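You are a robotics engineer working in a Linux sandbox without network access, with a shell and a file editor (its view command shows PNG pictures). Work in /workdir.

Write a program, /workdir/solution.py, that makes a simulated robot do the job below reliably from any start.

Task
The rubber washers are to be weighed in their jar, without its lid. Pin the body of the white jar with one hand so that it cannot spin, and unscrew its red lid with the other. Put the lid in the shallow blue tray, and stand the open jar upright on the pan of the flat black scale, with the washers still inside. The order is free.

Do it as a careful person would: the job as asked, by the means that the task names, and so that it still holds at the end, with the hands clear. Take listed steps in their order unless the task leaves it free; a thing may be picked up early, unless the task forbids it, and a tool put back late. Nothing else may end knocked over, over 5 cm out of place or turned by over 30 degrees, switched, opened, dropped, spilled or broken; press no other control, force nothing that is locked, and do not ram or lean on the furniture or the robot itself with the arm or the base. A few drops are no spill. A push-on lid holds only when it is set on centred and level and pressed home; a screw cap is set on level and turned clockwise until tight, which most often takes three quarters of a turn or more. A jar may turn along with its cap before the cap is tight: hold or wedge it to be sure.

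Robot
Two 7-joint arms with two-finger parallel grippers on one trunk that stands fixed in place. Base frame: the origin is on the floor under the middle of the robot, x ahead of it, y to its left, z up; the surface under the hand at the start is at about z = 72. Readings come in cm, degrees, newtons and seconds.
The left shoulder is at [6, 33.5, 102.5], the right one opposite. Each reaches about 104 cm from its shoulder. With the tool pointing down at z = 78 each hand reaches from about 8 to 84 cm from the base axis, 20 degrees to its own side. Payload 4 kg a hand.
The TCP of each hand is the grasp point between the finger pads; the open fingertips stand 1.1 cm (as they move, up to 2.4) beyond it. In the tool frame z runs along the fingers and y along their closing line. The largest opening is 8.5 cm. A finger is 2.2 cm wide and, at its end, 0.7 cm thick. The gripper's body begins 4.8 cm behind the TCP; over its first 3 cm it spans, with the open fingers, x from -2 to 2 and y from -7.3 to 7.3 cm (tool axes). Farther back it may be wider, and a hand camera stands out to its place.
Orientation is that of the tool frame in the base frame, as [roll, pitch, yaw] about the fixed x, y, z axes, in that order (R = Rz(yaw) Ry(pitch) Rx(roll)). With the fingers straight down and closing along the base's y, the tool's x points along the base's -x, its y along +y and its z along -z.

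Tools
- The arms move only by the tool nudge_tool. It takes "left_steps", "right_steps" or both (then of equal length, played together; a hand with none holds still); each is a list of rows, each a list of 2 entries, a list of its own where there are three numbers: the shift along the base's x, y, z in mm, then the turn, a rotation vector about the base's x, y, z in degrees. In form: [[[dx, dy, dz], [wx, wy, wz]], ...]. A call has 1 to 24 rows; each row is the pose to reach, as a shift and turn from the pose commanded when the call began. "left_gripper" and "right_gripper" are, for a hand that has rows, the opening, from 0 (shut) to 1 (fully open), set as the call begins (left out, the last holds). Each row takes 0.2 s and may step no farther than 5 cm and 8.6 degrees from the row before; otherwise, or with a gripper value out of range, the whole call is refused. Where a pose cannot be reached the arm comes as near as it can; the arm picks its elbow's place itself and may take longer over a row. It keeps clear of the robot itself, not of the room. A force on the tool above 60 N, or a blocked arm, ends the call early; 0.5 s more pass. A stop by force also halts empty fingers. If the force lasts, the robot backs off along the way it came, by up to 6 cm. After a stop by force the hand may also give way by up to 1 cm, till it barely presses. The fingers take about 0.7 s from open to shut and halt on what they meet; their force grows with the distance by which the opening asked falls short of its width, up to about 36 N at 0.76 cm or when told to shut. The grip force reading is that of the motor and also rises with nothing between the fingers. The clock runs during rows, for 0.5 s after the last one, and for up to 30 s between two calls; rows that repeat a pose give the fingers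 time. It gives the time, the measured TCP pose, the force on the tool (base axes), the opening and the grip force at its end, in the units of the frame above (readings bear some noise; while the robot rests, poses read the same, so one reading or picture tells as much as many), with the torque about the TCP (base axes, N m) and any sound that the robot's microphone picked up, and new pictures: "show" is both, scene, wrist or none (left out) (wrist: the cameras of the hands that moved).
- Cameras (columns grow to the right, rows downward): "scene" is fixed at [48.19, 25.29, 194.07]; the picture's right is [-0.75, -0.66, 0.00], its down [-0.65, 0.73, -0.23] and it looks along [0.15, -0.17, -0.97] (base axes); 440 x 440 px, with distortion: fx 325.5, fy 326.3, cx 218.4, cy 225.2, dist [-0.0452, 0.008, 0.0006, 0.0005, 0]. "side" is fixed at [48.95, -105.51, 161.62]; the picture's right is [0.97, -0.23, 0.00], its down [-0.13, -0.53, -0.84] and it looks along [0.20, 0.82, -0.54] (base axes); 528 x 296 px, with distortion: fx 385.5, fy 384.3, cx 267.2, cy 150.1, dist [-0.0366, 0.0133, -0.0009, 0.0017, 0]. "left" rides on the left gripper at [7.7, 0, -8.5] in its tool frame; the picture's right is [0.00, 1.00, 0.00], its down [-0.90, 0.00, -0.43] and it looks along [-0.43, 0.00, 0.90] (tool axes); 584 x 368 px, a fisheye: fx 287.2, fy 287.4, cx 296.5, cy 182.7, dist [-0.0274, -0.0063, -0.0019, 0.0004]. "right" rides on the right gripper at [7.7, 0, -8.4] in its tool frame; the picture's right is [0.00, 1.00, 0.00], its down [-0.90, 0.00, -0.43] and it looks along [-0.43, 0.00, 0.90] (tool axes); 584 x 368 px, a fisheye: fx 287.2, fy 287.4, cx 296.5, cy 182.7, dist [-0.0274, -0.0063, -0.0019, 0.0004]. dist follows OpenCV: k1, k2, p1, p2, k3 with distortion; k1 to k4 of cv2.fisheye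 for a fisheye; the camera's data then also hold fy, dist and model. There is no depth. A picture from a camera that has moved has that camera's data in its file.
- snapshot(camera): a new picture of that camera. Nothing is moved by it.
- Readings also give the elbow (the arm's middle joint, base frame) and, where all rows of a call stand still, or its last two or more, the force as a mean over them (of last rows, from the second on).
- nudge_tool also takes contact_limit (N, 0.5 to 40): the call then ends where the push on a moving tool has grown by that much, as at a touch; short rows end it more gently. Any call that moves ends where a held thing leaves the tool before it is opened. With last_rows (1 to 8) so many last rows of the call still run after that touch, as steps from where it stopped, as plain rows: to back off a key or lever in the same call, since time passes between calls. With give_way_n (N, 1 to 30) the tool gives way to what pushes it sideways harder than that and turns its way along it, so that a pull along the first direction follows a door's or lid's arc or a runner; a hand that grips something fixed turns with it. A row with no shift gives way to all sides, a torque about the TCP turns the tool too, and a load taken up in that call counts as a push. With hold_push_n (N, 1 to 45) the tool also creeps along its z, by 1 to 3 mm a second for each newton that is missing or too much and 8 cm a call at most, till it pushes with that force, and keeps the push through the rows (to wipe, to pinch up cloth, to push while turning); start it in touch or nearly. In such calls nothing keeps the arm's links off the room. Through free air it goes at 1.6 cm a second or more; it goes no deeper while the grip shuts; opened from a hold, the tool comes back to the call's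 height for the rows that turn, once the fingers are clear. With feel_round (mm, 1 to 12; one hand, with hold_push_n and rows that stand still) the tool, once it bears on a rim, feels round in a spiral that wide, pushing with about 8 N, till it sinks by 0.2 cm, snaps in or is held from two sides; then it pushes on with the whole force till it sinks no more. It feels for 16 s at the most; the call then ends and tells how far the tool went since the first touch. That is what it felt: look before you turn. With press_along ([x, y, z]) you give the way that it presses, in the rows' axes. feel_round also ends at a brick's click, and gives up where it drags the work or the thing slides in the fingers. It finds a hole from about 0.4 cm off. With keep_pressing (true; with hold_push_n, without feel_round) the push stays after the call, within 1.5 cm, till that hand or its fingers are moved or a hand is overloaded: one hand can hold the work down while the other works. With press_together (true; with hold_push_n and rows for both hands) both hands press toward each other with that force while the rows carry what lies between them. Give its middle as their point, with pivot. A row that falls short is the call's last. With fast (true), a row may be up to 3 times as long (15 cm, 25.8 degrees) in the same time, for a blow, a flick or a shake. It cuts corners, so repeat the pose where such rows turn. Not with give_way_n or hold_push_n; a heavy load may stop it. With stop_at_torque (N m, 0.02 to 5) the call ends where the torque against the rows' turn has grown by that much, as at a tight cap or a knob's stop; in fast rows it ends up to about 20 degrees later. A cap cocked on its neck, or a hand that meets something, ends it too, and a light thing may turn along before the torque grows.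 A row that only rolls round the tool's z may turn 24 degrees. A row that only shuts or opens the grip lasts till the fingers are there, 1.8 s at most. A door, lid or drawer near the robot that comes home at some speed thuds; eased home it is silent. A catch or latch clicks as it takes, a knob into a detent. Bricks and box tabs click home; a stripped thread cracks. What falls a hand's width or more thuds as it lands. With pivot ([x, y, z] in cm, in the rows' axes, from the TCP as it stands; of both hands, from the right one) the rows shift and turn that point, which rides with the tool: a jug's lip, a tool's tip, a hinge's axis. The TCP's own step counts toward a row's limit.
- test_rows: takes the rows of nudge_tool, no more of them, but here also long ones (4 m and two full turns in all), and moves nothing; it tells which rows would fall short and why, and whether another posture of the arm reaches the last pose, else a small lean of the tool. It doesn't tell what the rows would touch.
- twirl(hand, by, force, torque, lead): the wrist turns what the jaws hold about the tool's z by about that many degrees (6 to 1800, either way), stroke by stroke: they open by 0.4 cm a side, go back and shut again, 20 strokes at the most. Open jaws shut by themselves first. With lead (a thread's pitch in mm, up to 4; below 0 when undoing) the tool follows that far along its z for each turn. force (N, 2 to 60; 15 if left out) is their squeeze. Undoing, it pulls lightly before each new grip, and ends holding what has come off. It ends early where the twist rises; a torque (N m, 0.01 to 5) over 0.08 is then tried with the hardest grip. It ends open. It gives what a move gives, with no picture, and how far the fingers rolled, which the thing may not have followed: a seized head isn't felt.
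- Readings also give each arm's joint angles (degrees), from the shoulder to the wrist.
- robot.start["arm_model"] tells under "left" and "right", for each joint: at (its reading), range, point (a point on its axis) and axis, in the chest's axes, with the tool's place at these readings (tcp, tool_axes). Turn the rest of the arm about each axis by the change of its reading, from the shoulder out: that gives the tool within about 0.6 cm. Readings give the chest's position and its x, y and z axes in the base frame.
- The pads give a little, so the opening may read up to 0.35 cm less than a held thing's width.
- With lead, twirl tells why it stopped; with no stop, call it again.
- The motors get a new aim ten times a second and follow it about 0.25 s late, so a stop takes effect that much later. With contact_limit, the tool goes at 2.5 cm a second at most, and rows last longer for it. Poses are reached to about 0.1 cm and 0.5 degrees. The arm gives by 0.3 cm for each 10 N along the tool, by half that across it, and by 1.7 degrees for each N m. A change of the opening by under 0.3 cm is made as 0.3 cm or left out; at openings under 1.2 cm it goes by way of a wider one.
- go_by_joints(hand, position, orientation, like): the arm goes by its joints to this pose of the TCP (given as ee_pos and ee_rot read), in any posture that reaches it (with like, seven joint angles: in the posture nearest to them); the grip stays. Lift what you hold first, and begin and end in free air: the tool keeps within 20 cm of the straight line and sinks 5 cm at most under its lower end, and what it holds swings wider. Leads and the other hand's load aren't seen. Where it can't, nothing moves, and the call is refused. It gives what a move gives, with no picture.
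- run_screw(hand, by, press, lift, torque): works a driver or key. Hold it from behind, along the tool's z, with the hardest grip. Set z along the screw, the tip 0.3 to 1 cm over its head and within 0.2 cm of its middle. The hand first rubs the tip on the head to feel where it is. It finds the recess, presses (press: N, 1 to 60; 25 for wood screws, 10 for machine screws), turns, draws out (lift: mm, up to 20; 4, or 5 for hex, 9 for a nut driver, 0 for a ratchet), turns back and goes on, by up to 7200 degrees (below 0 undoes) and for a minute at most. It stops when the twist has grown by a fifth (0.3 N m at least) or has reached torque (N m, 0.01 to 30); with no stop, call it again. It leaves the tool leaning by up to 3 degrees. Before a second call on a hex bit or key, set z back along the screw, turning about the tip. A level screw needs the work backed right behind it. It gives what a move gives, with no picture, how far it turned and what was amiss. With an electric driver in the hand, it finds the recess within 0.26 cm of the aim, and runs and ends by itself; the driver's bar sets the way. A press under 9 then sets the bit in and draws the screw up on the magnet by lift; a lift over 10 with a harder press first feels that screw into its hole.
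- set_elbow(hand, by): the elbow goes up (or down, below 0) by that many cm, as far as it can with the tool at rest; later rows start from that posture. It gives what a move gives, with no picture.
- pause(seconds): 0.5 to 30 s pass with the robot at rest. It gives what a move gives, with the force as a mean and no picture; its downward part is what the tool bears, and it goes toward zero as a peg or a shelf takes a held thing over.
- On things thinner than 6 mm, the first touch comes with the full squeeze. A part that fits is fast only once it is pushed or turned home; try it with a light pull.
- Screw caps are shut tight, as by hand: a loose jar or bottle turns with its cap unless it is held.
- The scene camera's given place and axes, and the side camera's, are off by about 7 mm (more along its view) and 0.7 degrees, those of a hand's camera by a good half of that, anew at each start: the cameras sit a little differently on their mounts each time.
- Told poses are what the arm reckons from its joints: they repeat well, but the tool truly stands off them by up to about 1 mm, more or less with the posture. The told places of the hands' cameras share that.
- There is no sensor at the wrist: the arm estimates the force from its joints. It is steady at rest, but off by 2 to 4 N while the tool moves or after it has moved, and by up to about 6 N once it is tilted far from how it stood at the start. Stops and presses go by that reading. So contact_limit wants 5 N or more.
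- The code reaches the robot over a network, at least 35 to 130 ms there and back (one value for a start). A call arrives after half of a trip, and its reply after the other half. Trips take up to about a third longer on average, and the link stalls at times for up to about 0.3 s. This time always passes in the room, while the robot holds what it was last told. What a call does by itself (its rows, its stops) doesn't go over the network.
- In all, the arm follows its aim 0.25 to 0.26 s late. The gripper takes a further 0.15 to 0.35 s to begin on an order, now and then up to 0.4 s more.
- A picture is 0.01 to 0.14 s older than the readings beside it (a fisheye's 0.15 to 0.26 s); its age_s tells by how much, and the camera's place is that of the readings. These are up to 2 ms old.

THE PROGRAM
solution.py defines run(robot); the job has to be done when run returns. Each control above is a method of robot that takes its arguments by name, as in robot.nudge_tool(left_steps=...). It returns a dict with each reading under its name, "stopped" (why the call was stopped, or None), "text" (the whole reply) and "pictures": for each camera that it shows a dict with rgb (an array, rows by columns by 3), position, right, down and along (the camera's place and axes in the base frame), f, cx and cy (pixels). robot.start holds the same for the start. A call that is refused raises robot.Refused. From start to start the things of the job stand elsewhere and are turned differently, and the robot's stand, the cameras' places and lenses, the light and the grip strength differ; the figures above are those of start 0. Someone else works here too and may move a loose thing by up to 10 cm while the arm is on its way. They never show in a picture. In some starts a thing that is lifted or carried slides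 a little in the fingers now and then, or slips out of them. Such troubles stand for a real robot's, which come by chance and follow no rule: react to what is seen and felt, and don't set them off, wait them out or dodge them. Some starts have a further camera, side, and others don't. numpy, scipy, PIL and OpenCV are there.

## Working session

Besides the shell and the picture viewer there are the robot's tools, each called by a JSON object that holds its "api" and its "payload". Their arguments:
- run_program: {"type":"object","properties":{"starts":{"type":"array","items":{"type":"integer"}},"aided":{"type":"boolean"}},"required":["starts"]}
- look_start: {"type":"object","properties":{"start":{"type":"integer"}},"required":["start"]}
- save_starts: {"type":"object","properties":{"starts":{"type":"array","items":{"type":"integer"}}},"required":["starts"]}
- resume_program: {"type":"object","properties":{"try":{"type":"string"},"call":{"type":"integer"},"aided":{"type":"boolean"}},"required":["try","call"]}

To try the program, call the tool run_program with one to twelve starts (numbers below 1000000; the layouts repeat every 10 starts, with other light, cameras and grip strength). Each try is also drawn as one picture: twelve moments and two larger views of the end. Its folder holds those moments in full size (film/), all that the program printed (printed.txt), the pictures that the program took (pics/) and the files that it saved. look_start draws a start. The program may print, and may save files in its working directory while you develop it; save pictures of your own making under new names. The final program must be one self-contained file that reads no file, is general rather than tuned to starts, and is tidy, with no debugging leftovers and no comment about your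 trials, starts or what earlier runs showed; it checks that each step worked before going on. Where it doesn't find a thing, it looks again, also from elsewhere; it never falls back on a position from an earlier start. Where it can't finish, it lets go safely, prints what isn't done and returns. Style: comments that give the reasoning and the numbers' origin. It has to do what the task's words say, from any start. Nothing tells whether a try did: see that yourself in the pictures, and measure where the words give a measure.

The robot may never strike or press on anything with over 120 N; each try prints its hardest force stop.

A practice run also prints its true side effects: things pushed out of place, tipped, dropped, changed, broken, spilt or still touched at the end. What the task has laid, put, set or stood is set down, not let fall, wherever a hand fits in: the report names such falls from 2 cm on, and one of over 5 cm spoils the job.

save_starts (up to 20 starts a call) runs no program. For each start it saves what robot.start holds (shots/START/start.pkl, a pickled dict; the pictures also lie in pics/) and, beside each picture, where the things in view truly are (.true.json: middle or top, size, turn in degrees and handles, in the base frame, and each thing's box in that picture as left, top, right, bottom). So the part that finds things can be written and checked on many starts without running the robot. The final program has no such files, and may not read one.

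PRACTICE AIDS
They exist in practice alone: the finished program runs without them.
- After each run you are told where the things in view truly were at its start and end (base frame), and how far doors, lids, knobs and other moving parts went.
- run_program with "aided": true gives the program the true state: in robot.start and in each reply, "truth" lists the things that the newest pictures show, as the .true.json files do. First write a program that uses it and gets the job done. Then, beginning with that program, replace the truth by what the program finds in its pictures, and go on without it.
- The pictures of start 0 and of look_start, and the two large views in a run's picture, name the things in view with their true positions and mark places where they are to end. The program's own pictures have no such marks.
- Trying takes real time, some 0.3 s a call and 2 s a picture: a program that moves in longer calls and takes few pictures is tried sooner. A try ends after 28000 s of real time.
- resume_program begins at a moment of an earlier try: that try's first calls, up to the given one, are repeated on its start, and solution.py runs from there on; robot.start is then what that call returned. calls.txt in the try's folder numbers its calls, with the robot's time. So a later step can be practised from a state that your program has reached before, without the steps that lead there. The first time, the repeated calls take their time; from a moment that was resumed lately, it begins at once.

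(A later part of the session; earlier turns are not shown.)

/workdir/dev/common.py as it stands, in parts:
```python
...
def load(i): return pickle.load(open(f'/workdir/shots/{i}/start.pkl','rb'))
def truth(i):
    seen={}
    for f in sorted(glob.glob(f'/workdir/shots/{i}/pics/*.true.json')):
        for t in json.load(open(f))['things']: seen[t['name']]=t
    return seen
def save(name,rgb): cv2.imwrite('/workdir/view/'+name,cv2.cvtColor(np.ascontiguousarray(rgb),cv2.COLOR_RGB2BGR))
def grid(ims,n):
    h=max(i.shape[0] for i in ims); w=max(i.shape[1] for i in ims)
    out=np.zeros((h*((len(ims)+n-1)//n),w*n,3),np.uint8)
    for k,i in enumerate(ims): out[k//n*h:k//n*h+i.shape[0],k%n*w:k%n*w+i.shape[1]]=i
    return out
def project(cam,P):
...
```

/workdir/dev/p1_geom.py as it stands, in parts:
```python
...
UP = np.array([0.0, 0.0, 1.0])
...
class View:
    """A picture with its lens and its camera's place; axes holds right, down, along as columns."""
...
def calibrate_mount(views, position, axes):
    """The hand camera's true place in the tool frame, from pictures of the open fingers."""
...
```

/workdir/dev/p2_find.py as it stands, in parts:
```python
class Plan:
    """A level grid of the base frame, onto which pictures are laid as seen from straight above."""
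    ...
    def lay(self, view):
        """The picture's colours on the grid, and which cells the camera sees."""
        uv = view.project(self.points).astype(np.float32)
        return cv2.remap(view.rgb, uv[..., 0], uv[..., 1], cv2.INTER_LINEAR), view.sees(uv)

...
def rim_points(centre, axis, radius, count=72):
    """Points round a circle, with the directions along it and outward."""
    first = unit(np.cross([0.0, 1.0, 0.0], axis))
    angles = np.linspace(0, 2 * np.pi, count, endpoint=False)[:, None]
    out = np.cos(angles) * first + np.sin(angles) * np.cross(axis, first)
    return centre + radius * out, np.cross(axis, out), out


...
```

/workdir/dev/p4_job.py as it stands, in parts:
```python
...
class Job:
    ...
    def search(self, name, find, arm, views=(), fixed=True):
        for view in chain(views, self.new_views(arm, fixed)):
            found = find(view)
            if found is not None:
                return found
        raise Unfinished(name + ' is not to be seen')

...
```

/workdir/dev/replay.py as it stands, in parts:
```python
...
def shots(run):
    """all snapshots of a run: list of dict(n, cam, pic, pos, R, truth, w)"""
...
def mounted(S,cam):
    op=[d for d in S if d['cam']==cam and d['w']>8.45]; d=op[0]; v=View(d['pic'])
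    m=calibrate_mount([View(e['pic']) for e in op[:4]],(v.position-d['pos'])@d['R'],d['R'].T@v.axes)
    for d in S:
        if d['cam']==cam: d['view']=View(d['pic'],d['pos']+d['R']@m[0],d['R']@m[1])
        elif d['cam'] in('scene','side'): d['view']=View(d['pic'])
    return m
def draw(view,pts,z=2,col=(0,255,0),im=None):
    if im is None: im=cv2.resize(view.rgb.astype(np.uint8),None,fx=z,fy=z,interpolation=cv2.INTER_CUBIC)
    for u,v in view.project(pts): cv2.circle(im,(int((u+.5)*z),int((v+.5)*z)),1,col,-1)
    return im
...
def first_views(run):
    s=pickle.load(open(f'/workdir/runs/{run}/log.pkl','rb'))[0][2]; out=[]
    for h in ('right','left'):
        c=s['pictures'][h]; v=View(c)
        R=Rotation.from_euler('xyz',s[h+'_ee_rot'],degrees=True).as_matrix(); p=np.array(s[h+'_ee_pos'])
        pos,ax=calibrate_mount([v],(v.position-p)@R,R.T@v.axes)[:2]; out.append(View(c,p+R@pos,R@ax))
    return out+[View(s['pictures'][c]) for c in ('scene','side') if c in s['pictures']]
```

```bash
cd /workdir/dev; cut -c1-170 ../runs/013_start14/trace.txt | grep -v EXTRA | sed -n '/^14[6-9] /,$p' | head -70; echo; cut -c1-170 ../runs/013_start15/trace.txt | grep -v EXTRA | sed -n '/^73 /,$p' | head -50; cat ../runs/013_start15/printed.txt | head
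```

```text
147 237.3 l 3 [44.72, -7.83, 81.91] [180.0, 24.9, 25.1] F [-2.1, 0.4, -1.1] w 8.5 0 q [34, 56, -3, 66, -20, 73, -52] 
148 239.0 l 1 [44.76, -7.9, 81.94] [179.8, 24.8, 25.0] F [-0.1, 0.7, 1.3] w 7.76 40 q [34, 56, -3, 66, -20, 72, -52] 
149 241.6 l 10 [44.42, -7.71, 82.03] [-179.7, 24.7, 94.9] F [-5.5, 3.7, 6.2] w 7.76 41 q [40, 40, 5, 102, -48, 30, -91] 
      TRUE washer jar [44.4, -8.4, 76.0] -79.0 0
      TRUE washer jar lid [44.5, -8.4, 79.8] -159.0 1
150 242.5 l 2 [44.45, -7.72, 82.3] [-179.5, 24.6, 95.2] F [-2.6, 3.1, -1.8] w 7.76 41 q [40, 40, 6, 101, -47, 31, -92] 
      TRUE washer jar lid [44.5, -8.4, 80.1] -159.0 1
  # pull 0.01
152 245.3 l 6 [44.73, -7.86, 84.15] [-179.8, 24.8, 94.9] F [-1.2, -1.1, -0.7] w 7.76 40 q [41, 38, 7, 100, -46, 33, -94] 
      TRUE washer jar [44.1, -8.2, 76.0] -78.0 0
      TRUE washer jar lid [44.8, -8.5, 82.0] -159.0 0
  # pull 0.01
154 248.9 l 8 [50.23, 1.65, 84.14] [-179.8, 24.9, 94.8] F [-0.1, 0.5, -0.3] w 6.59 1 q [27, 38, 7, 100, -45, 39, -82] STOP stopped in row 8 (left hand): the held thing le
      TRUE washer jar lid [48.0, -1.0, 74.1] -154.0 16
  # lid place [73.88, 21.0, 72.43] 100.00
      TRUE washer jar lid [47.9, -0.9, 72.8] -155.0 0
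157 251.6 l 1 [50.24, 1.64, 84.16] [-179.8, 24.9, 94.8] F [0.1, 0.4, -0.4] w 8.5 0 q [27, 38, 7, 100, -45, 39, -82] 
158 253.0 l 4 [50.18, 1.67, 96.18] [-179.9, 24.9, 94.8] F [-2.9, 1.1, -2.5] w 8.5 0 q [32, 28, 13, 92, -36, 55, -96] 
159 257.1 l 14 [50.0, 41.95, 104.17] [-179.8, -0.2, 94.7] F [-1.1, 0.9, -0.3] w 8.5 0 q [8, 21, 28, 84, -10, 78, -74] 
164 260.5 r 5 [43.98, -8.41, 80.89] [179.7, -67.9, 60.1] F [0.2, 2.8, 0.9] w 7.96 40 q [-34, 80, -43, 142, 35, -49, 61] 
      TRUE washer jar [44.1, -8.2, 80.4] -78.0 0
165 262.0 r 14 [47.11, -9.9, 82.69] [179.5, -68.1, 48.9] F [0.2, 3.8, 3.6] w 7.96 40 q [-38, 90, -59, 145, 11, -59, 83] 
      TRUE washer jar [47.3, -9.7, 82.2] -90.0 0
  # resync 16.06 47.51
168 268.0 r 14 [65.66, -10.41, 90.14] [-179.5, -67.9, 0.5] F [-2.8, 2.7, 0.5] w 7.96 40 q [-8, 84, -79, 118, -27, -102, 71] 
      TRUE washer jar [65.9, -10.4, 89.6] -137.0 0
  # scale [79.2, -30.98, 83.94, 180.76] 0.82
171 274.9 r 17 [80.61, -30.84, 90.22] [180.0, -67.8, 2.2] F [-1.7, 3.5, 1.6] w 7.96 40 q [-38, 83, -78, 103, -23, -58, 88] 
      TRUE washer jar [80.9, -30.8, 89.7] -136.0 0
  # in hand [80.95, -30.83, 93.75] [-0.01, 0.0, 1.0] 1.00 [81.0, -30.95, 83.94]
  # scale [78.66, -28.52, 83.93, 186.44] 0.67
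176 280.1 r 3 [80.54, -30.9, 89.0] [180.0, -67.8, 2.2] F [-0.5, 3.1, 1.7] w 7.96 39 q [-38, 84, -77, 103, -21, -59, 87] 
      TRUE washer jar [80.8, -30.9, 88.5] -136.0 0
177 283.2 r 18 [80.59, -30.89, 88.31] [179.9, -67.8, 2.3] F [-0.8, 2.2, 1.9] w 7.96 39 q [-38, 85, -77, 102, -20, -59, 87] STOP touch
      TRUE washer jar [80.8, -30.9, 87.8] -136.0 0
178 285.0 r 11 [80.58, -30.88, 88.31] [179.8, -67.9, 2.4] F [-0.6, 2.6, 2.1] w 7.96 40 q [-38, 85, -77, 102, -20, -59, 86] STOP touch
179 285.8 r 1 [80.58, -30.88, 88.31] [179.9, -67.8, 2.3] F [-0.8, 2.6, 1.8] w 7.96 39 q [-38, 85, -77, 102, -20, -59, 86] 
180 287.0 r 1 [80.58, -30.88, 88.29] [179.9, -67.8, 2.3] F [-0.8, 2.6, 0.8] w 8.5 0 q [-38, 85, -77, 102, -20, -59, 86] 
181 289.5 r 10 [75.06, -31.1, 92.27] [179.8, -67.8, 2.3] F [-0.2, 2.6, -1.7] w 8.5 0 q [-42, 80, -80, 114, -24, -65, 85] 
182 291.4 r 3 [71.59, -31.28, 100.25] [179.9, -67.8, 2.3] F [-0.3, 3.8, 1.6] w 8.5 0 q [-45, 69, -87, 118, -36, -66, 86] 
  # rim [80.96, -30.87, 91.95] [0.0, -0.0, 1.0] 1.00 1.00

73 116.3 l 8 [62.29, 8.55, 83.06] [-179.9, 24.9, 95.2] F [1.0, -0.4, 0.0] w 2.72 0 q [15, 48, 7, 80, -38, 52, -82] STOP stopped in row 8 (left hand): the held thing left 
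      TRUE washer jar lid [62.3, 8.0, 73.2] -101.0 5
  # lid place [63.54, 29.6, 72.37] 80.00
      TRUE washer jar lid [62.2, 8.3, 72.8] -76.0 0
76 119.2 l 1 [62.28, 8.55, 83.05] [-179.9, 24.9, 95.1] F [0.2, -0.8, 0.3] w 8.51 0 q [15, 48, 7, 80, -38, 52, -82] 
77 120.8 l 5 [62.28, 8.59, 96.16] [180.0, 24.8, 95.1] F [2.2, -0.9, -0.8] w 8.51 0 q [17, 40, 10, 71, -33, 67, -92] 
78 124.1 l 13 [49.97, 42.15, 104.07] [179.9, 0.2, 95.2] F [0.3, -0.1, -0.3] w 8.51 0 q [4, 20, 23, 84, -8, 78, -76] 
83 127.5 r 5 [56.72, -1.3, 80.87] [179.3, -68.1, 60.7] F [-0.9, -0.9, -0.5] w 7.81 40 q [-3, 62, -18, 119, 49, -55, 11] 
      TRUE washer jar [56.9, -1.0, 80.4] -69.0 2
84 130.6 r 12 [59.61, -15.72, 90.15] [179.8, -68.1, 1.4] F [-3.0, 2.1, -3.0] w 7.81 40 q [16, 47, -24, 134, -36, -76, 16] 
      TRUE washer jar [59.9, -15.7, 89.7] -128.0 2
  # scale [78.93, -30.46, 83.86, 182.61] 0.69
87 136.8 r 17 [80.32, -30.39, 90.2] [179.7, -68.1, 2.9] F [-2.1, 0.5, -2.7] w 7.81 40 q [-10, 51, -18, 104, -6, -43, 18] 
      TRUE washer jar [80.7, -30.4, 89.7] -127.0 2
  # in hand [80.58, -30.39, 93.7] [-0.04, -0.01, 1.0] 1.00 [80.72, -30.38, 83.86]
  # scale [79.31, -31.84, 83.87, 179.26] 0.72
92 142.3 r 3 [80.31, -30.41, 88.96] [179.6, -68.2, 2.9] F [-3.2, 0.4, -2.0] w 7.81 40 q [-10, 53, -18, 104, -5, -44, 18] 
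      TRUE washer jar [80.7, -30.4, 88.5] -127.0 2
93 145.3 r 18 [80.35, -30.38, 88.37] [179.6, -68.1, 2.9] F [-2.4, 0.0, -1.6] w 7.81 40 q [-10, 54, -18, 104, -5, -45, 18] STOP touch
      TRUE washer jar [80.7, -30.4, 87.9] -127.0 2
94 147.0 r 13 [80.35, -30.38, 88.37] [179.6, -68.0, 2.9] F [-2.8, -0.2, -1.4] w 7.81 40 q [-10, 54, -18, 104, -5, -45, 18] STOP touch
95 147.8 r 1 [80.35, -30.37, 88.37] [179.6, -68.1, 2.9] F [-2.5, 0.0, -1.5] w 7.81 40 q [-10, 54, -18, 104, -5, -45, 18] 
96 148.9 r 1 [80.34, -30.37, 88.36] [179.6, -68.0, 2.9] F [-2.4, -0.1, -2.1] w 8.51 0 q [-10, 54, -18, 104, -5, -45, 18] 
      TRUE washer jar [80.7, -30.4, 87.8] -127.0 0
97 151.5 r 10 [74.79, -30.62, 92.33] [179.7, -68.1, 2.9] F [-1.6, -0.3, -2.8] w 8.51 0 q [-12, 45, -19, 115, -6, -47, 16] 
98 152.7 r 3 [71.24, -30.8, 100.32] [179.6, -68.0, 2.9] F [-1.9, 0.6, -3.0] w 8.51 0 q [-13, 31, -20, 120, -8, -38, 15] 
  # rim [80.7, -30.3, 91.86] [0.01, -0.01, 1.0] 1.00 1.00
laid False stood True
```

```bash
cd /workdir/dev; ls ../runs/ | sed 's/_start.*//' | uniq -c; ls ../runs/013_start15/pics | tr '\n' ' '; python3 - <<'E'
from common import *
import os
p=sorted(os.listdir('/workdir/runs/013_start15/pics')); p=[x[:-4] for x in p if x.endswith('.png')]
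print(p)
E
```

```text
      1 002
      1 003
      1 004
      1 006
      1 007
      1 008
      1 009
      9 010
      3 011
      2 012
     12 013
000_left.json 000_left.png 000_right.json 000_right.png 000_scene.json 000_scene.png 000_side.json 000_side.png 006_left.json 006_left.png 014_right.json 014_right.png 017_right.json 017_right.png 021_right.json 021_right.png 031_right.json 031_right.png 036_left.json 036_left.png 040_left.json 040_left.png 053_left.json 053_left.png 067_left.json 067_left.png 080_left.json 080_left.png 093_left.json 093_left.png 099_left.json 099_left.png 100_scene.json 100_scene.png 101_side.json 101_side.png 105_right.json 105_right.png 109_right.json 109_right.png 110_scene.json 110_scene.png 111_side.json 111_side.png 122_right.json 122_right.png ['000_left', '000_right', '000_scene', '000_side', '006_left', '014_right', '017_right', '021_right', '031_right', '036_left', '040_left', '053_left', '067_left', '080_left', '093_left', '099_left', '100_scene', '101_side', '105_right', '109_right', '110_scene', '111_side', '122_right']
```

```bash
cd /workdir/dev; cat > slips.py <<'E'
import sys,pickle,glob,re,numpy as np
from scipy.spatial.transform import Rotation as R
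for f in sorted(sum([glob.glob(f'/workdir/runs/{a}_*/log.pkl') for a in sys.argv[1:]],[]),key=lambda f:(f.split('/')[-2][:3],int(re.search(r'start(\d+)',f)[1]))):
    L=pickle.load(open(f,'rb')); out=[]; rel={}; first={}; n=-1
    for name,kw,r in L:
        if name=='note': continue
        n+=1
        T={t['name']:t for t in r.get('truth') or []}
        for k,t in T.items():
            c=np.array(t.get('centre',t.get('top')),float)
            if k not in('washer jar','washer jar lid') and 'washer' not in k:
                if k in first and np.linalg.norm(c-first[k])>1: out.append(f'{n}: {k} moved {np.round(c-first[k],1)}')
                first[k]=c
        if 'left_ee_pos' not in r: continue
        for h,k in(('right','washer jar'),('left','washer jar lid')):
            if k not in T: continue
            c=np.array(T[k]['centre'],float)
            held=r[h+'_grip_force']>10 and 7<r[h+'_grip_width']<8.3
            if held:
                A=R.from_euler('xyz',r[h+'_ee_rot'],degrees=True).as_matrix(); p=(c-r[h+'_ee_pos'])@A
                if k in rel and np.linalg.norm(p-rel[k])>0.3: out.append(f'{n}: {k} slid {np.round(A@(p-rel[k]),1)} tilt {T[k]["tilt"]} w {r[h+"_grip_width"]}')
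                rel[k]=p
            else:
                if k in rel and r[h+'_grip_width']<7.5: out.append(f'{n}: {k} LOST')
                if h=='right' and k not in rel and k in first and np.linalg.norm(c-first[k])>1: out.append(f'{n}: {k} moved {np.round(c-first[k],1)} tilt {T[k]["tilt"]}')
                rel.pop(k,None)
            if h=='right': first[k]=c
    print(f.split('/')[-2],n,'; '.join(out))
E
python3 slips.py 010 011 012 013 2>&1 | cut -c1-420
```

```text
010_start0 5 
010_start1 121 
010_start2 120 
010_start4 120 100: washer jar slid [-0.1  0.  -1.4] tilt 1 w 7.85
010_start5 120 83: angle valve moved [-0.5  9.4  0. ]
010_start6 120 
010_start7 5 
010_start8 120 93: angle valve moved [-0.5  9.4  0. ]
010_start9 178 17: washer jar slid [ 0.   0.1 -1.2] tilt 0 w 7.84; 40: washer jar slid [-0.2 -0.4  0.2] tilt 0 w 7.84; 40: washer jar lid slid [-0.  -0.2  0.2] tilt 0 w 7.92; 106: washer jar slid [-0.1 -0.2 -0.3] tilt 2 w 7.8
011_start0 101 
011_start7 110 
011_start9 26 
012_start0 0 
012_start9 0 
013_start0 119 
013_start9 153 
013_start10 119 
013_start11 107 
013_start12 128 115: washer jar slid [-0.3  0.  -0.1] tilt 4 w 7.8
013_start13 121 44: washer jar slid [0.3 0.3 0. ] tilt 0 w 7.81; 85: angle valve moved [-0.5  9.4  0. ]
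013_start14 184 20: washer jar slid [ 0.1  0.2 -1.3] tilt 0 w 7.8; 154: washer jar lid LOST
013_start15 100 71: washer jar lid slid [-0.  -0.3 -1. ] tilt 2 w 7.92; 73: washer jar lid LOST
013_start16 127 
013_start17 112 
013_start18 164 20: washer jar slid [ 0.1  0.  -1.2] tilt 0 w 7.79; 52: washer jar slid [0.2 0.3 0. ] tilt 0 w 7.79; 151: washer jar slid [-0.   0.  -0.4] tilt 3 w 7.79
013_start19 146 
```

```bash
cd /workdir/dev; cat > v_splat.py <<'E'
from replay import *
ims=[]
for run in ('013_start14','013_start9','013_start15','013_start18'):
    V=first_views(run); S=shots(run); mounted(S,'right'); mounted(S,'left')
    plan=Plan((30,-25),(80,25),72.3,0.15)
    for v in (V[0],[d for d in S if d['cam']=='right'][0]['view']):
        rgb,seen=plan.lay(v); im=np.ascontiguousarray((rgb*seen[...,None]).astype(np.uint8)[::-1,::-1]); ims.append(im)
save('s.png',grid(ims,4))
E
python3 v_splat.py
```

```text
(no output)
```

View /workdir/view/s.png

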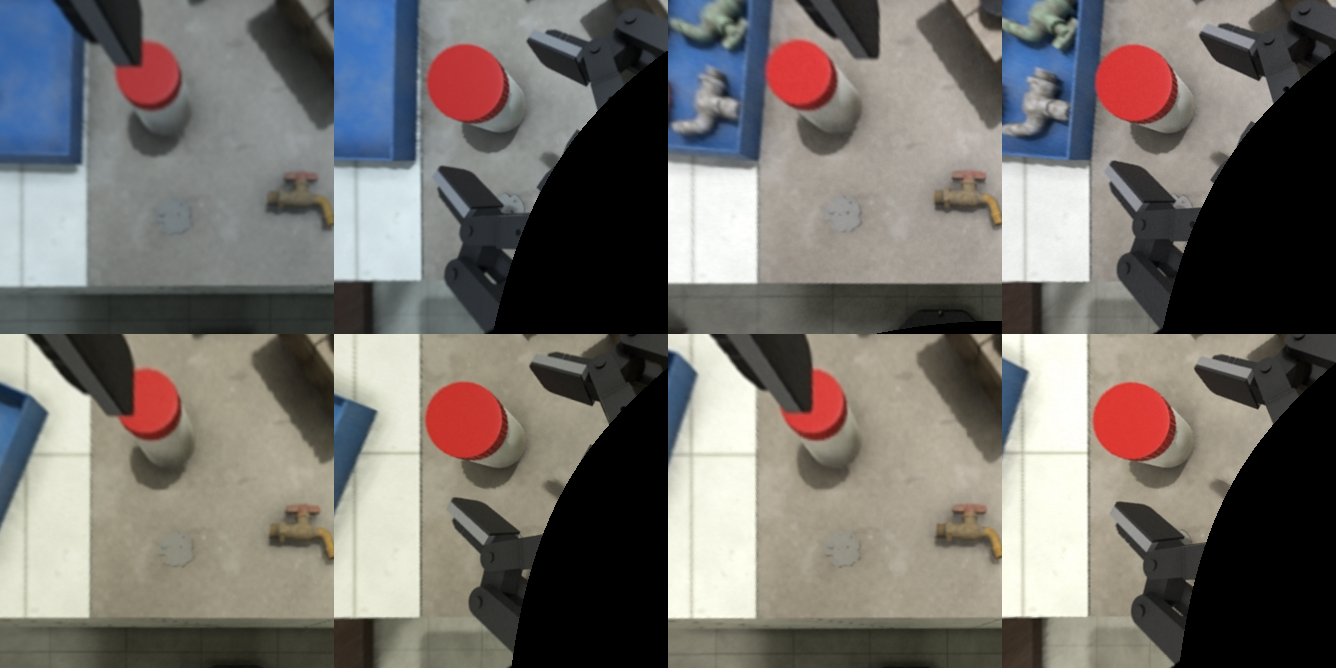

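```bash
cd /workdir/dev; cat > v_hover.py <<'E'
from replay import *
ims=[]
for run in ('013_start14','013_start15','013_start11'):
    S=shots(run); mounted(S,'right')
    R=[d for d in S if d['cam']=='right']
    for d in R[-3:]: ims.append(cv2.resize(d['view'].rgb.astype(np.uint8),None,fx=.8,fy=.8,interpolation=cv2.INTER_AREA))
save('s.png',grid(ims,3))
E
python3 v_hover.py
```

```text
(no output)
```

View /workdir/view/s.png

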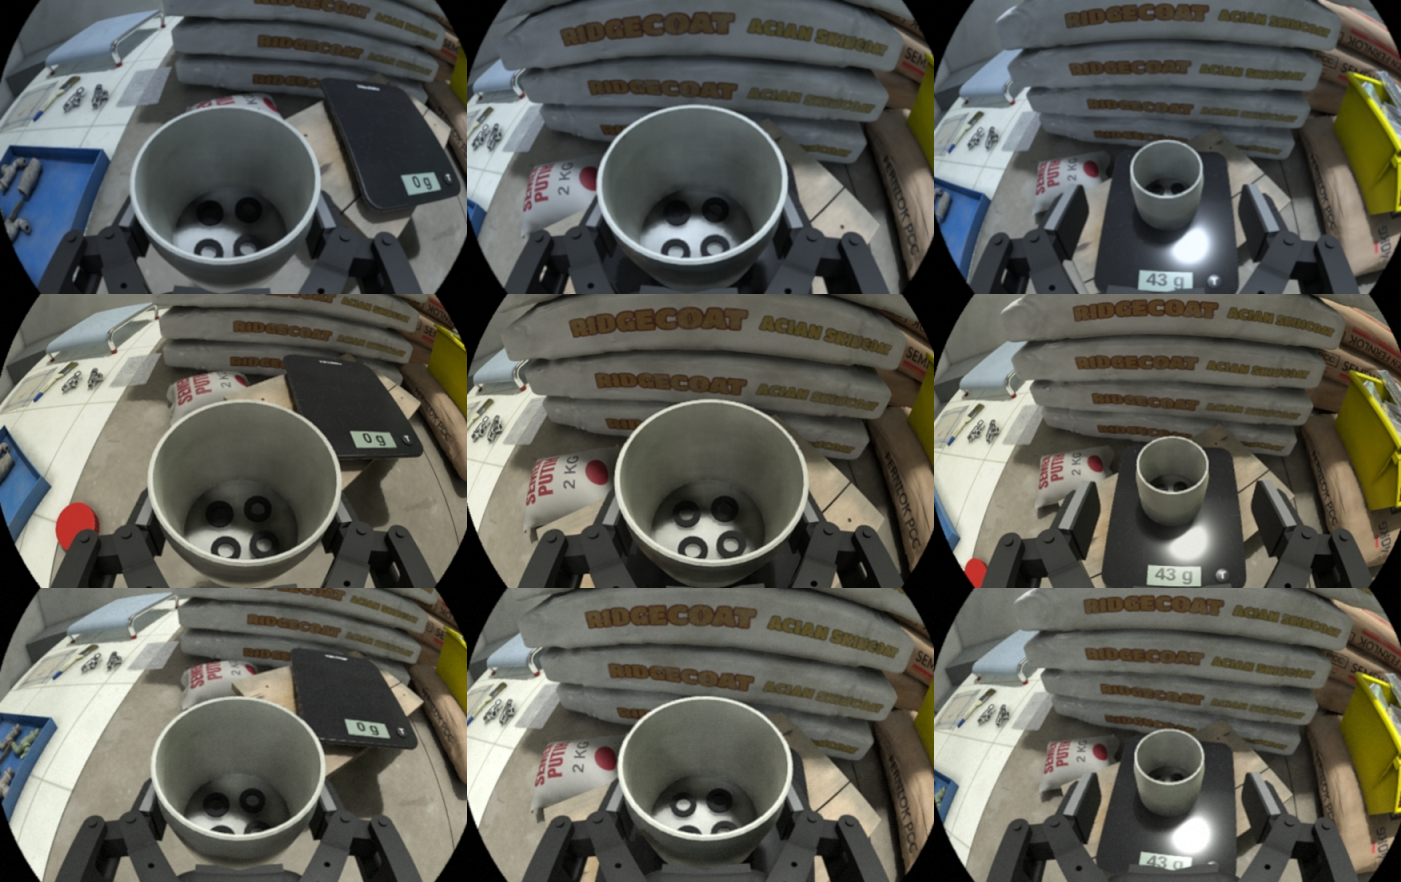

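```bash
cd /workdir/dev; cat > v_neck.py <<'E'
from replay import *
S=shots('013_start15'); mounted(S,'right'); mounted(S,'left')
ims=[]
d=[d for d in S if d['cam']=='right'][-1]; v=d['view']; c=np.array([80.7,-30.4,83.8])
im=cv2.resize(v.rgb.astype(np.uint8),None,fx=4,fy=4,interpolation=cv2.INTER_CUBIC); raw=im.copy()
for h,col in((0,(0,255,0)),(5.5,(0,0,255)),(6.7,(255,0,0))): draw(v,rim_points(c+h*UP,UP,4.0,40)[0],4,col,im)
u=(v.project(c+4*UP)*4).astype(int)
ims+= [raw[u[1]-300:u[1]+250,u[0]-260:u[0]+260],im[u[1]-300:u[1]+250,u[0]-260:u[0]+260]]
d=[d for d in S if d['cam']=='left'][-2]; ims.append(d['view'].rgb.astype(np.uint8))
d=[d for d in S if d['cam']=='right'][1]; v=d['view']; ims.append(v.rgb.astype(np.uint8))
save('s.png',grid(ims,2))
E
python3 v_neck.py; python3 -c "
from common import *
t=truth(5); print(t['washer jar']); print(t['washer jar lid'])"
```

```text
{'name': 'washer jar', 'centre': [64.0, 0.0, 76.0], 'size': [8.0, 8.0, 8.0], 'yaw': -70.0, 'tilt': 0, 'foot_top_z': [72.0, 80.0], 'box': [235, 147, 254, 163]}
{'name': 'washer jar lid', 'centre': [64.0, 0.0, 79.5], 'size': [8.1, 8.0, 1.6], 'yaw': -70.0, 'tilt': 0, 'foot_top_z': [78.7, 80.3], 'box': [234, 136, 254, 153]}
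```

View /workdir/view/s.png

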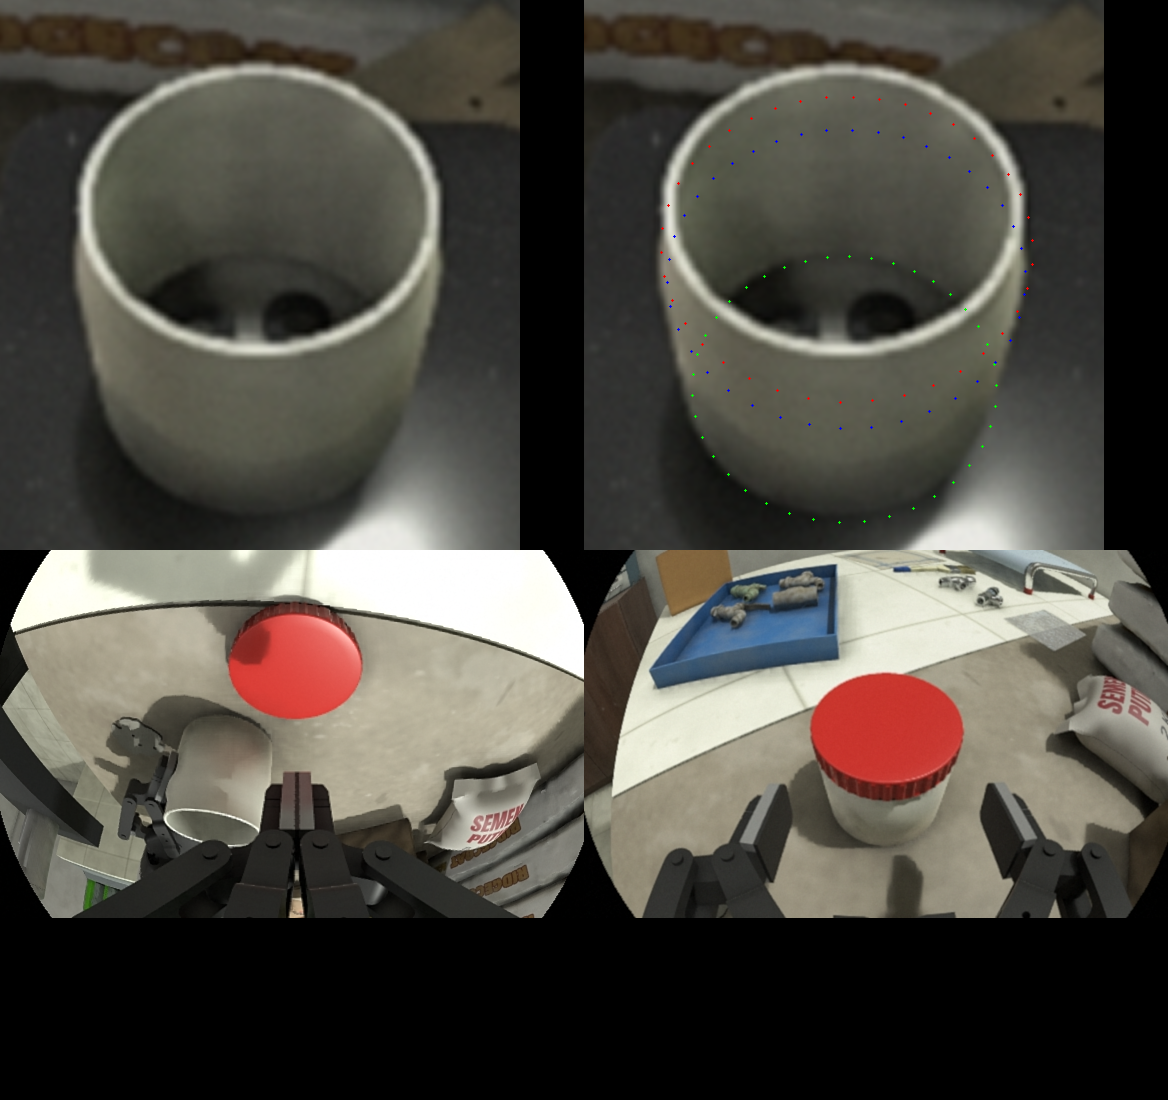

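```bash
cd /workdir/dev; cat > t_cal2.py <<'E'
from replay import *
for h in('left','right'):
    out=[]
    for i in range(40):
        s=load(i); v=View(s['pictures'][h]); R=Rotation.from_euler('xyz',s[h+'_ee_rot'],degrees=True).as_matrix(); p=np.array(s[h+'_ee_pos'])
        m=calibrate_mount([v],(v.position-p)@R,R.T@v.axes); out.append(f'{m[2]:.2f}/{np.linalg.norm(m[0]-(v.position-p)@R):.1f}')
    print(h,' '.join(out))
E
python3 t_cal2.py; cat t_all.py; cat build.sh; cut -c1-200 ../runs/013_start11/trace.txt | sed -n '/lid place/,$p' | head -40
```

```text
left 0.89/0.4 0.86/0.5 0.99/0.6 1.00/0.3 0.89/0.7 0.95/0.2 0.84/1.0 0.99/0.8 0.93/1.2 0.99/0.5 0.89/0.3 0.89/0.6 0.96/0.4 0.96/1.0 0.96/0.1 0.93/0.6 0.96/0.5 1.00/0.8 0.92/0.3 0.97/0.8 0.93/0.8 0.97/0.3 0.96/0.6 0.88/1.7 0.96/1.3 0.97/0.4 0.96/0.3 1.00/0.3 0.96/0.8 0.96/0.6 0.99/0.4 0.97/0.7 0.99/0.6 0.92/1.2 0.92/0.8 0.95/0.2 0.92/0.3 0.99/0.7 0.97/0.2 0.96/0.4
right 0.58/1.1 0.82/0.5 0.74/0.5 0.89/0.2 0.84/0.4 0.88/0.3 0.74/0.5 0.88/0.6 0.85/0.6 0.96/0.2 0.92/0.4 0.85/1.0 0.88/0.6 0.88/0.7 0.86/0.6 0.76/0.3 0.95/0.8 0.93/0.6 0.88/0.3 0.91/0.3 0.89/0.3 0.81/0.3 0.77/1.2 0.92/0.7 0.89/0.5 0.92/0.3 0.84/0.8 0.78/0.9 0.77/0.8 0.99/0.9 0.88/0.3 0.81/0.3 0.74/0.3 0.69/0.4 0.95/0.3 0.88/0.4 0.88/0.6 0.95/0.4 0.58/1.1 0.89/0.6
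from common import *
exec(open('lib.py').read())
note=lambda *a:None
from multiprocessing import Pool
def one(i):
    s=load(i); T=truth(i); o={}
    for c in ('scene','side','right','left'):
        v=View(s['pictures'][c]) if c in('scene','side') else wrist(s,c)
        l=find_lid(v,[80.3]); t=find_tray(v,72); sc=find_scale(v,72)
        pan=np.array(T['kitchen scale pan']['top'])
        o[c]=[np.nan if l is None else np.linalg.norm(l[:2]-T['washer jar']['centre'][:2]), np.nan if t is None else np.linalg.norm(t[:2]-T['stock tray']['centre'][:2]), np.nan if sc is None else np.linalg.norm((sc[:3]+PAN_AT*heading(sc[3])-pan)[:2])]
    return o
PAN_AT=-1.8
if __name__=='__main__':
    R=Pool(8).map(one,range(40))
    for c in R[0]:
        a=np.array([r[c] for r in R]); print(c,'found',(~np.isnan(a)).sum(0),'mean',np.nanmean(a,0).round(2),'max',np.nanmax(a,0).round(2))
    print('none w/o side',[[i for i,r in enumerate(R) if all(np.isnan(r[c][k]) for c in('scene','left','right'))] for k in range(3)])
cd /workdir/dev; cat p1_geom.py p2_find.py p3_arm.py p4_job.py $1 > ../solution.py; python3 -m py_compile ../solution.py
  # lid place [52.98, 59.52, 72.41] 30.00
69 111.5 l 10 [64.37, 14.45, 82.86] [-179.8, 25.0, 30.0] F [1.6, -0.5, 0.5] w 8.05 38 q [11, 71, 5, 29, -20, 100, -38] 
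      TRUE washer jar lid [64.4, 14.5, 82.0] 145.0 0
70 117.0 l 24 [52.96, 59.51, 82.83] [-179.9, 25.0, 30.1] F [-0.4, -2.2, 1.1] w 8.05 38 q [-26, 63, 10, 47, -8, 95, 4] 
      TRUE washer jar lid [53.0, 59.6, 82.0] 145.0 0
71 117.9 l 2 [52.95, 59.58, 79.64] [-179.9, 25.0, 30.1] F [0.5, -1.6, 2.0] w 8.05 37 q [-26, 65, 10, 48, -8, 92, 4] 
      TRUE washer jar lid [53.0, 59.6, 78.8] 145.0 0
  # landing 0.77 0.19
76 121.8 l 10 [52.97, 59.55, 74.86] [-179.9, 25.0, 30.1] F [-0.9, -0.1, 0.5] w 8.05 37 q [-26, 69, 11, 49, -10, 88, 4] 
      TRUE washer jar lid [53.0, 59.6, 74.0] 145.0 0
77 124.9 l 17 [52.97, 59.6, 73.95] [-180.0, 25.0, 30.1] F [-0.5, -1.2, 2.1] w 8.05 38 q [-26, 70, 11, 49, -10, 87, 5] STOP touch
      TRUE washer jar lid [53.0, 59.7, 73.1] 145.0 0
78 126.2 l 8 [52.98, 59.6, 73.95] [-180.0, 25.0, 30.1] F [-0.4, -1.3, 1.9] w 8.05 38 q [-26, 70, 11, 49, -10, 87, 5] STOP touch
79 127.0 l 1 [52.98, 59.6, 73.95] [-180.0, 25.0, 30.1] F [-0.5, -1.5, 1.9] w 8.05 38 q [-26, 70, 11, 49, -10, 87, 5] 
80 128.2 l 1 [52.98, 59.6, 73.95] [-180.0, 25.0, 30.1] F [-0.5, -1.4, 1.6] w 8.51 0 q [-26, 70, 11, 49, -10, 87, 5] 
81 130.1 l 7 [52.96, 59.56, 80.99] [-180.0, 24.9, 30.1] F [-0.2, -1.4, -1.7] w 8.51 0 q [-26, 64, 11, 48, -9, 93, 4] 
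  # lid [53.04, 59.63, 73.9] 0.97 0.96
84 133.6 l 6 [52.93, 59.59, 96.08] [-179.9, 24.9, 30.2] F [1.6, -0.5, 0.9] w 8.51 0 q [-27, 58, 11, 34, -8, 114, 3] 
85 135.5 l 7 [49.96, 41.96, 104.06] [-179.9, 0.0, 30.0] F [0.9, 0.6, -0.6] w 8.51 0 q [-5, 20, 10, 83, -3, 77, -15] 
90 139.7 r 5 [58.89, 4.73, 80.84] [179.8, -67.9, 60.1] F [-1.5, 1.6, 0.4] w 7.79 38 q [11, 61, -11, 112, 44, -56, 2] 
      TRUE washer jar [59.0, 5.0, 80.4] -70.0 0
91 143.0 r 14 [52.42, -11.62, 90.11] [-179.9, -68.0, 6.3] F [-0.5, 1.9, 0.4] w 7.79 37 q [32, 46, -18, 142, -40, -81, 6] 
      TRUE washer jar [52.7, -11.6, 89.7] -123.0 0
  # scale [73.82, -25.44, 83.9, 182.27] 0.62
94 149.5 r 18 [75.18, -25.41, 90.1] [-179.9, -68.0, 6.4] F [-3.1, 2.2, 0.1] w 7.79 37 q [0, 47, -8, 114, -2, -49, 8] 
      TRUE washer jar [75.5, -25.4, 89.7] -123.0 0
  # in hand [75.6, -25.38, 93.73] [0.0, -0.01, 1.0] 1.00 [75.61, -25.37, 83.9]
99 155.3 r 3 [75.16, -25.38, 88.94] [-179.9, -68.0, 6.4] F [-2.1, 2.0, 1.3] w 7.79 38 q [0, 49, -8, 114, -2, -50, 7] 
      TRUE washer jar [75.5, -25.3, 88.5] -123.0 0
100 158.3 r 18 [75.24, -25.4, 88.23] [-180.0, -67.9, 6.5] F [-1.4, 2.5, 3.0] w 7.79 38 q [0, 50, -8, 114, -2, -51, 7] STOP touch
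      TRUE washer jar [75.6, -25.3, 87.8] -123.0 0
101 160.2 r 11 [75.23, -25.4, 88.23] [179.9, -67.9, 6.5] F [-1.7, 2.3, 3.2] w 7.79 38 q [0, 50, -8, 114, -2, -51, 7] STOP touch
102 161.0 r 1 [75.24, -25.4, 88.23] [-180.0, -67.9, 6.5] F [-1.6, 2.3, 2.6] w 7.79 38 q [0, 50, -8, 114, -2, -51, 7] 
103 162.1 r 1 [75.24, -25.39, 88.23] [-180.0, -67.9, 6.4] F [-1.6, 2.4, 2.4] w 8.51 0 q [0, 50, -8, 114, -2, -51, 7] 
104 164.7 r 10 [69.75, -26.06, 92.19] [-180.0, -67.9, 6.4] F [-0.6, 0.7, 0.9] w 8.51 0 q [-1, 42, -9, 124, -2, -54, 7] 
105 166.0 r 3 [66.23, -26.53, 100.16] [179.9, -67.9, 6.5] F [-1.7, 2.1, 0.3] w 8.51 0 q [-2, 27, -10, 128, -3, -43, 6] 
  # rim [75.6, -25.27, 91.88] [0.01, -0.01, 1.0] 1.00 1.00
```

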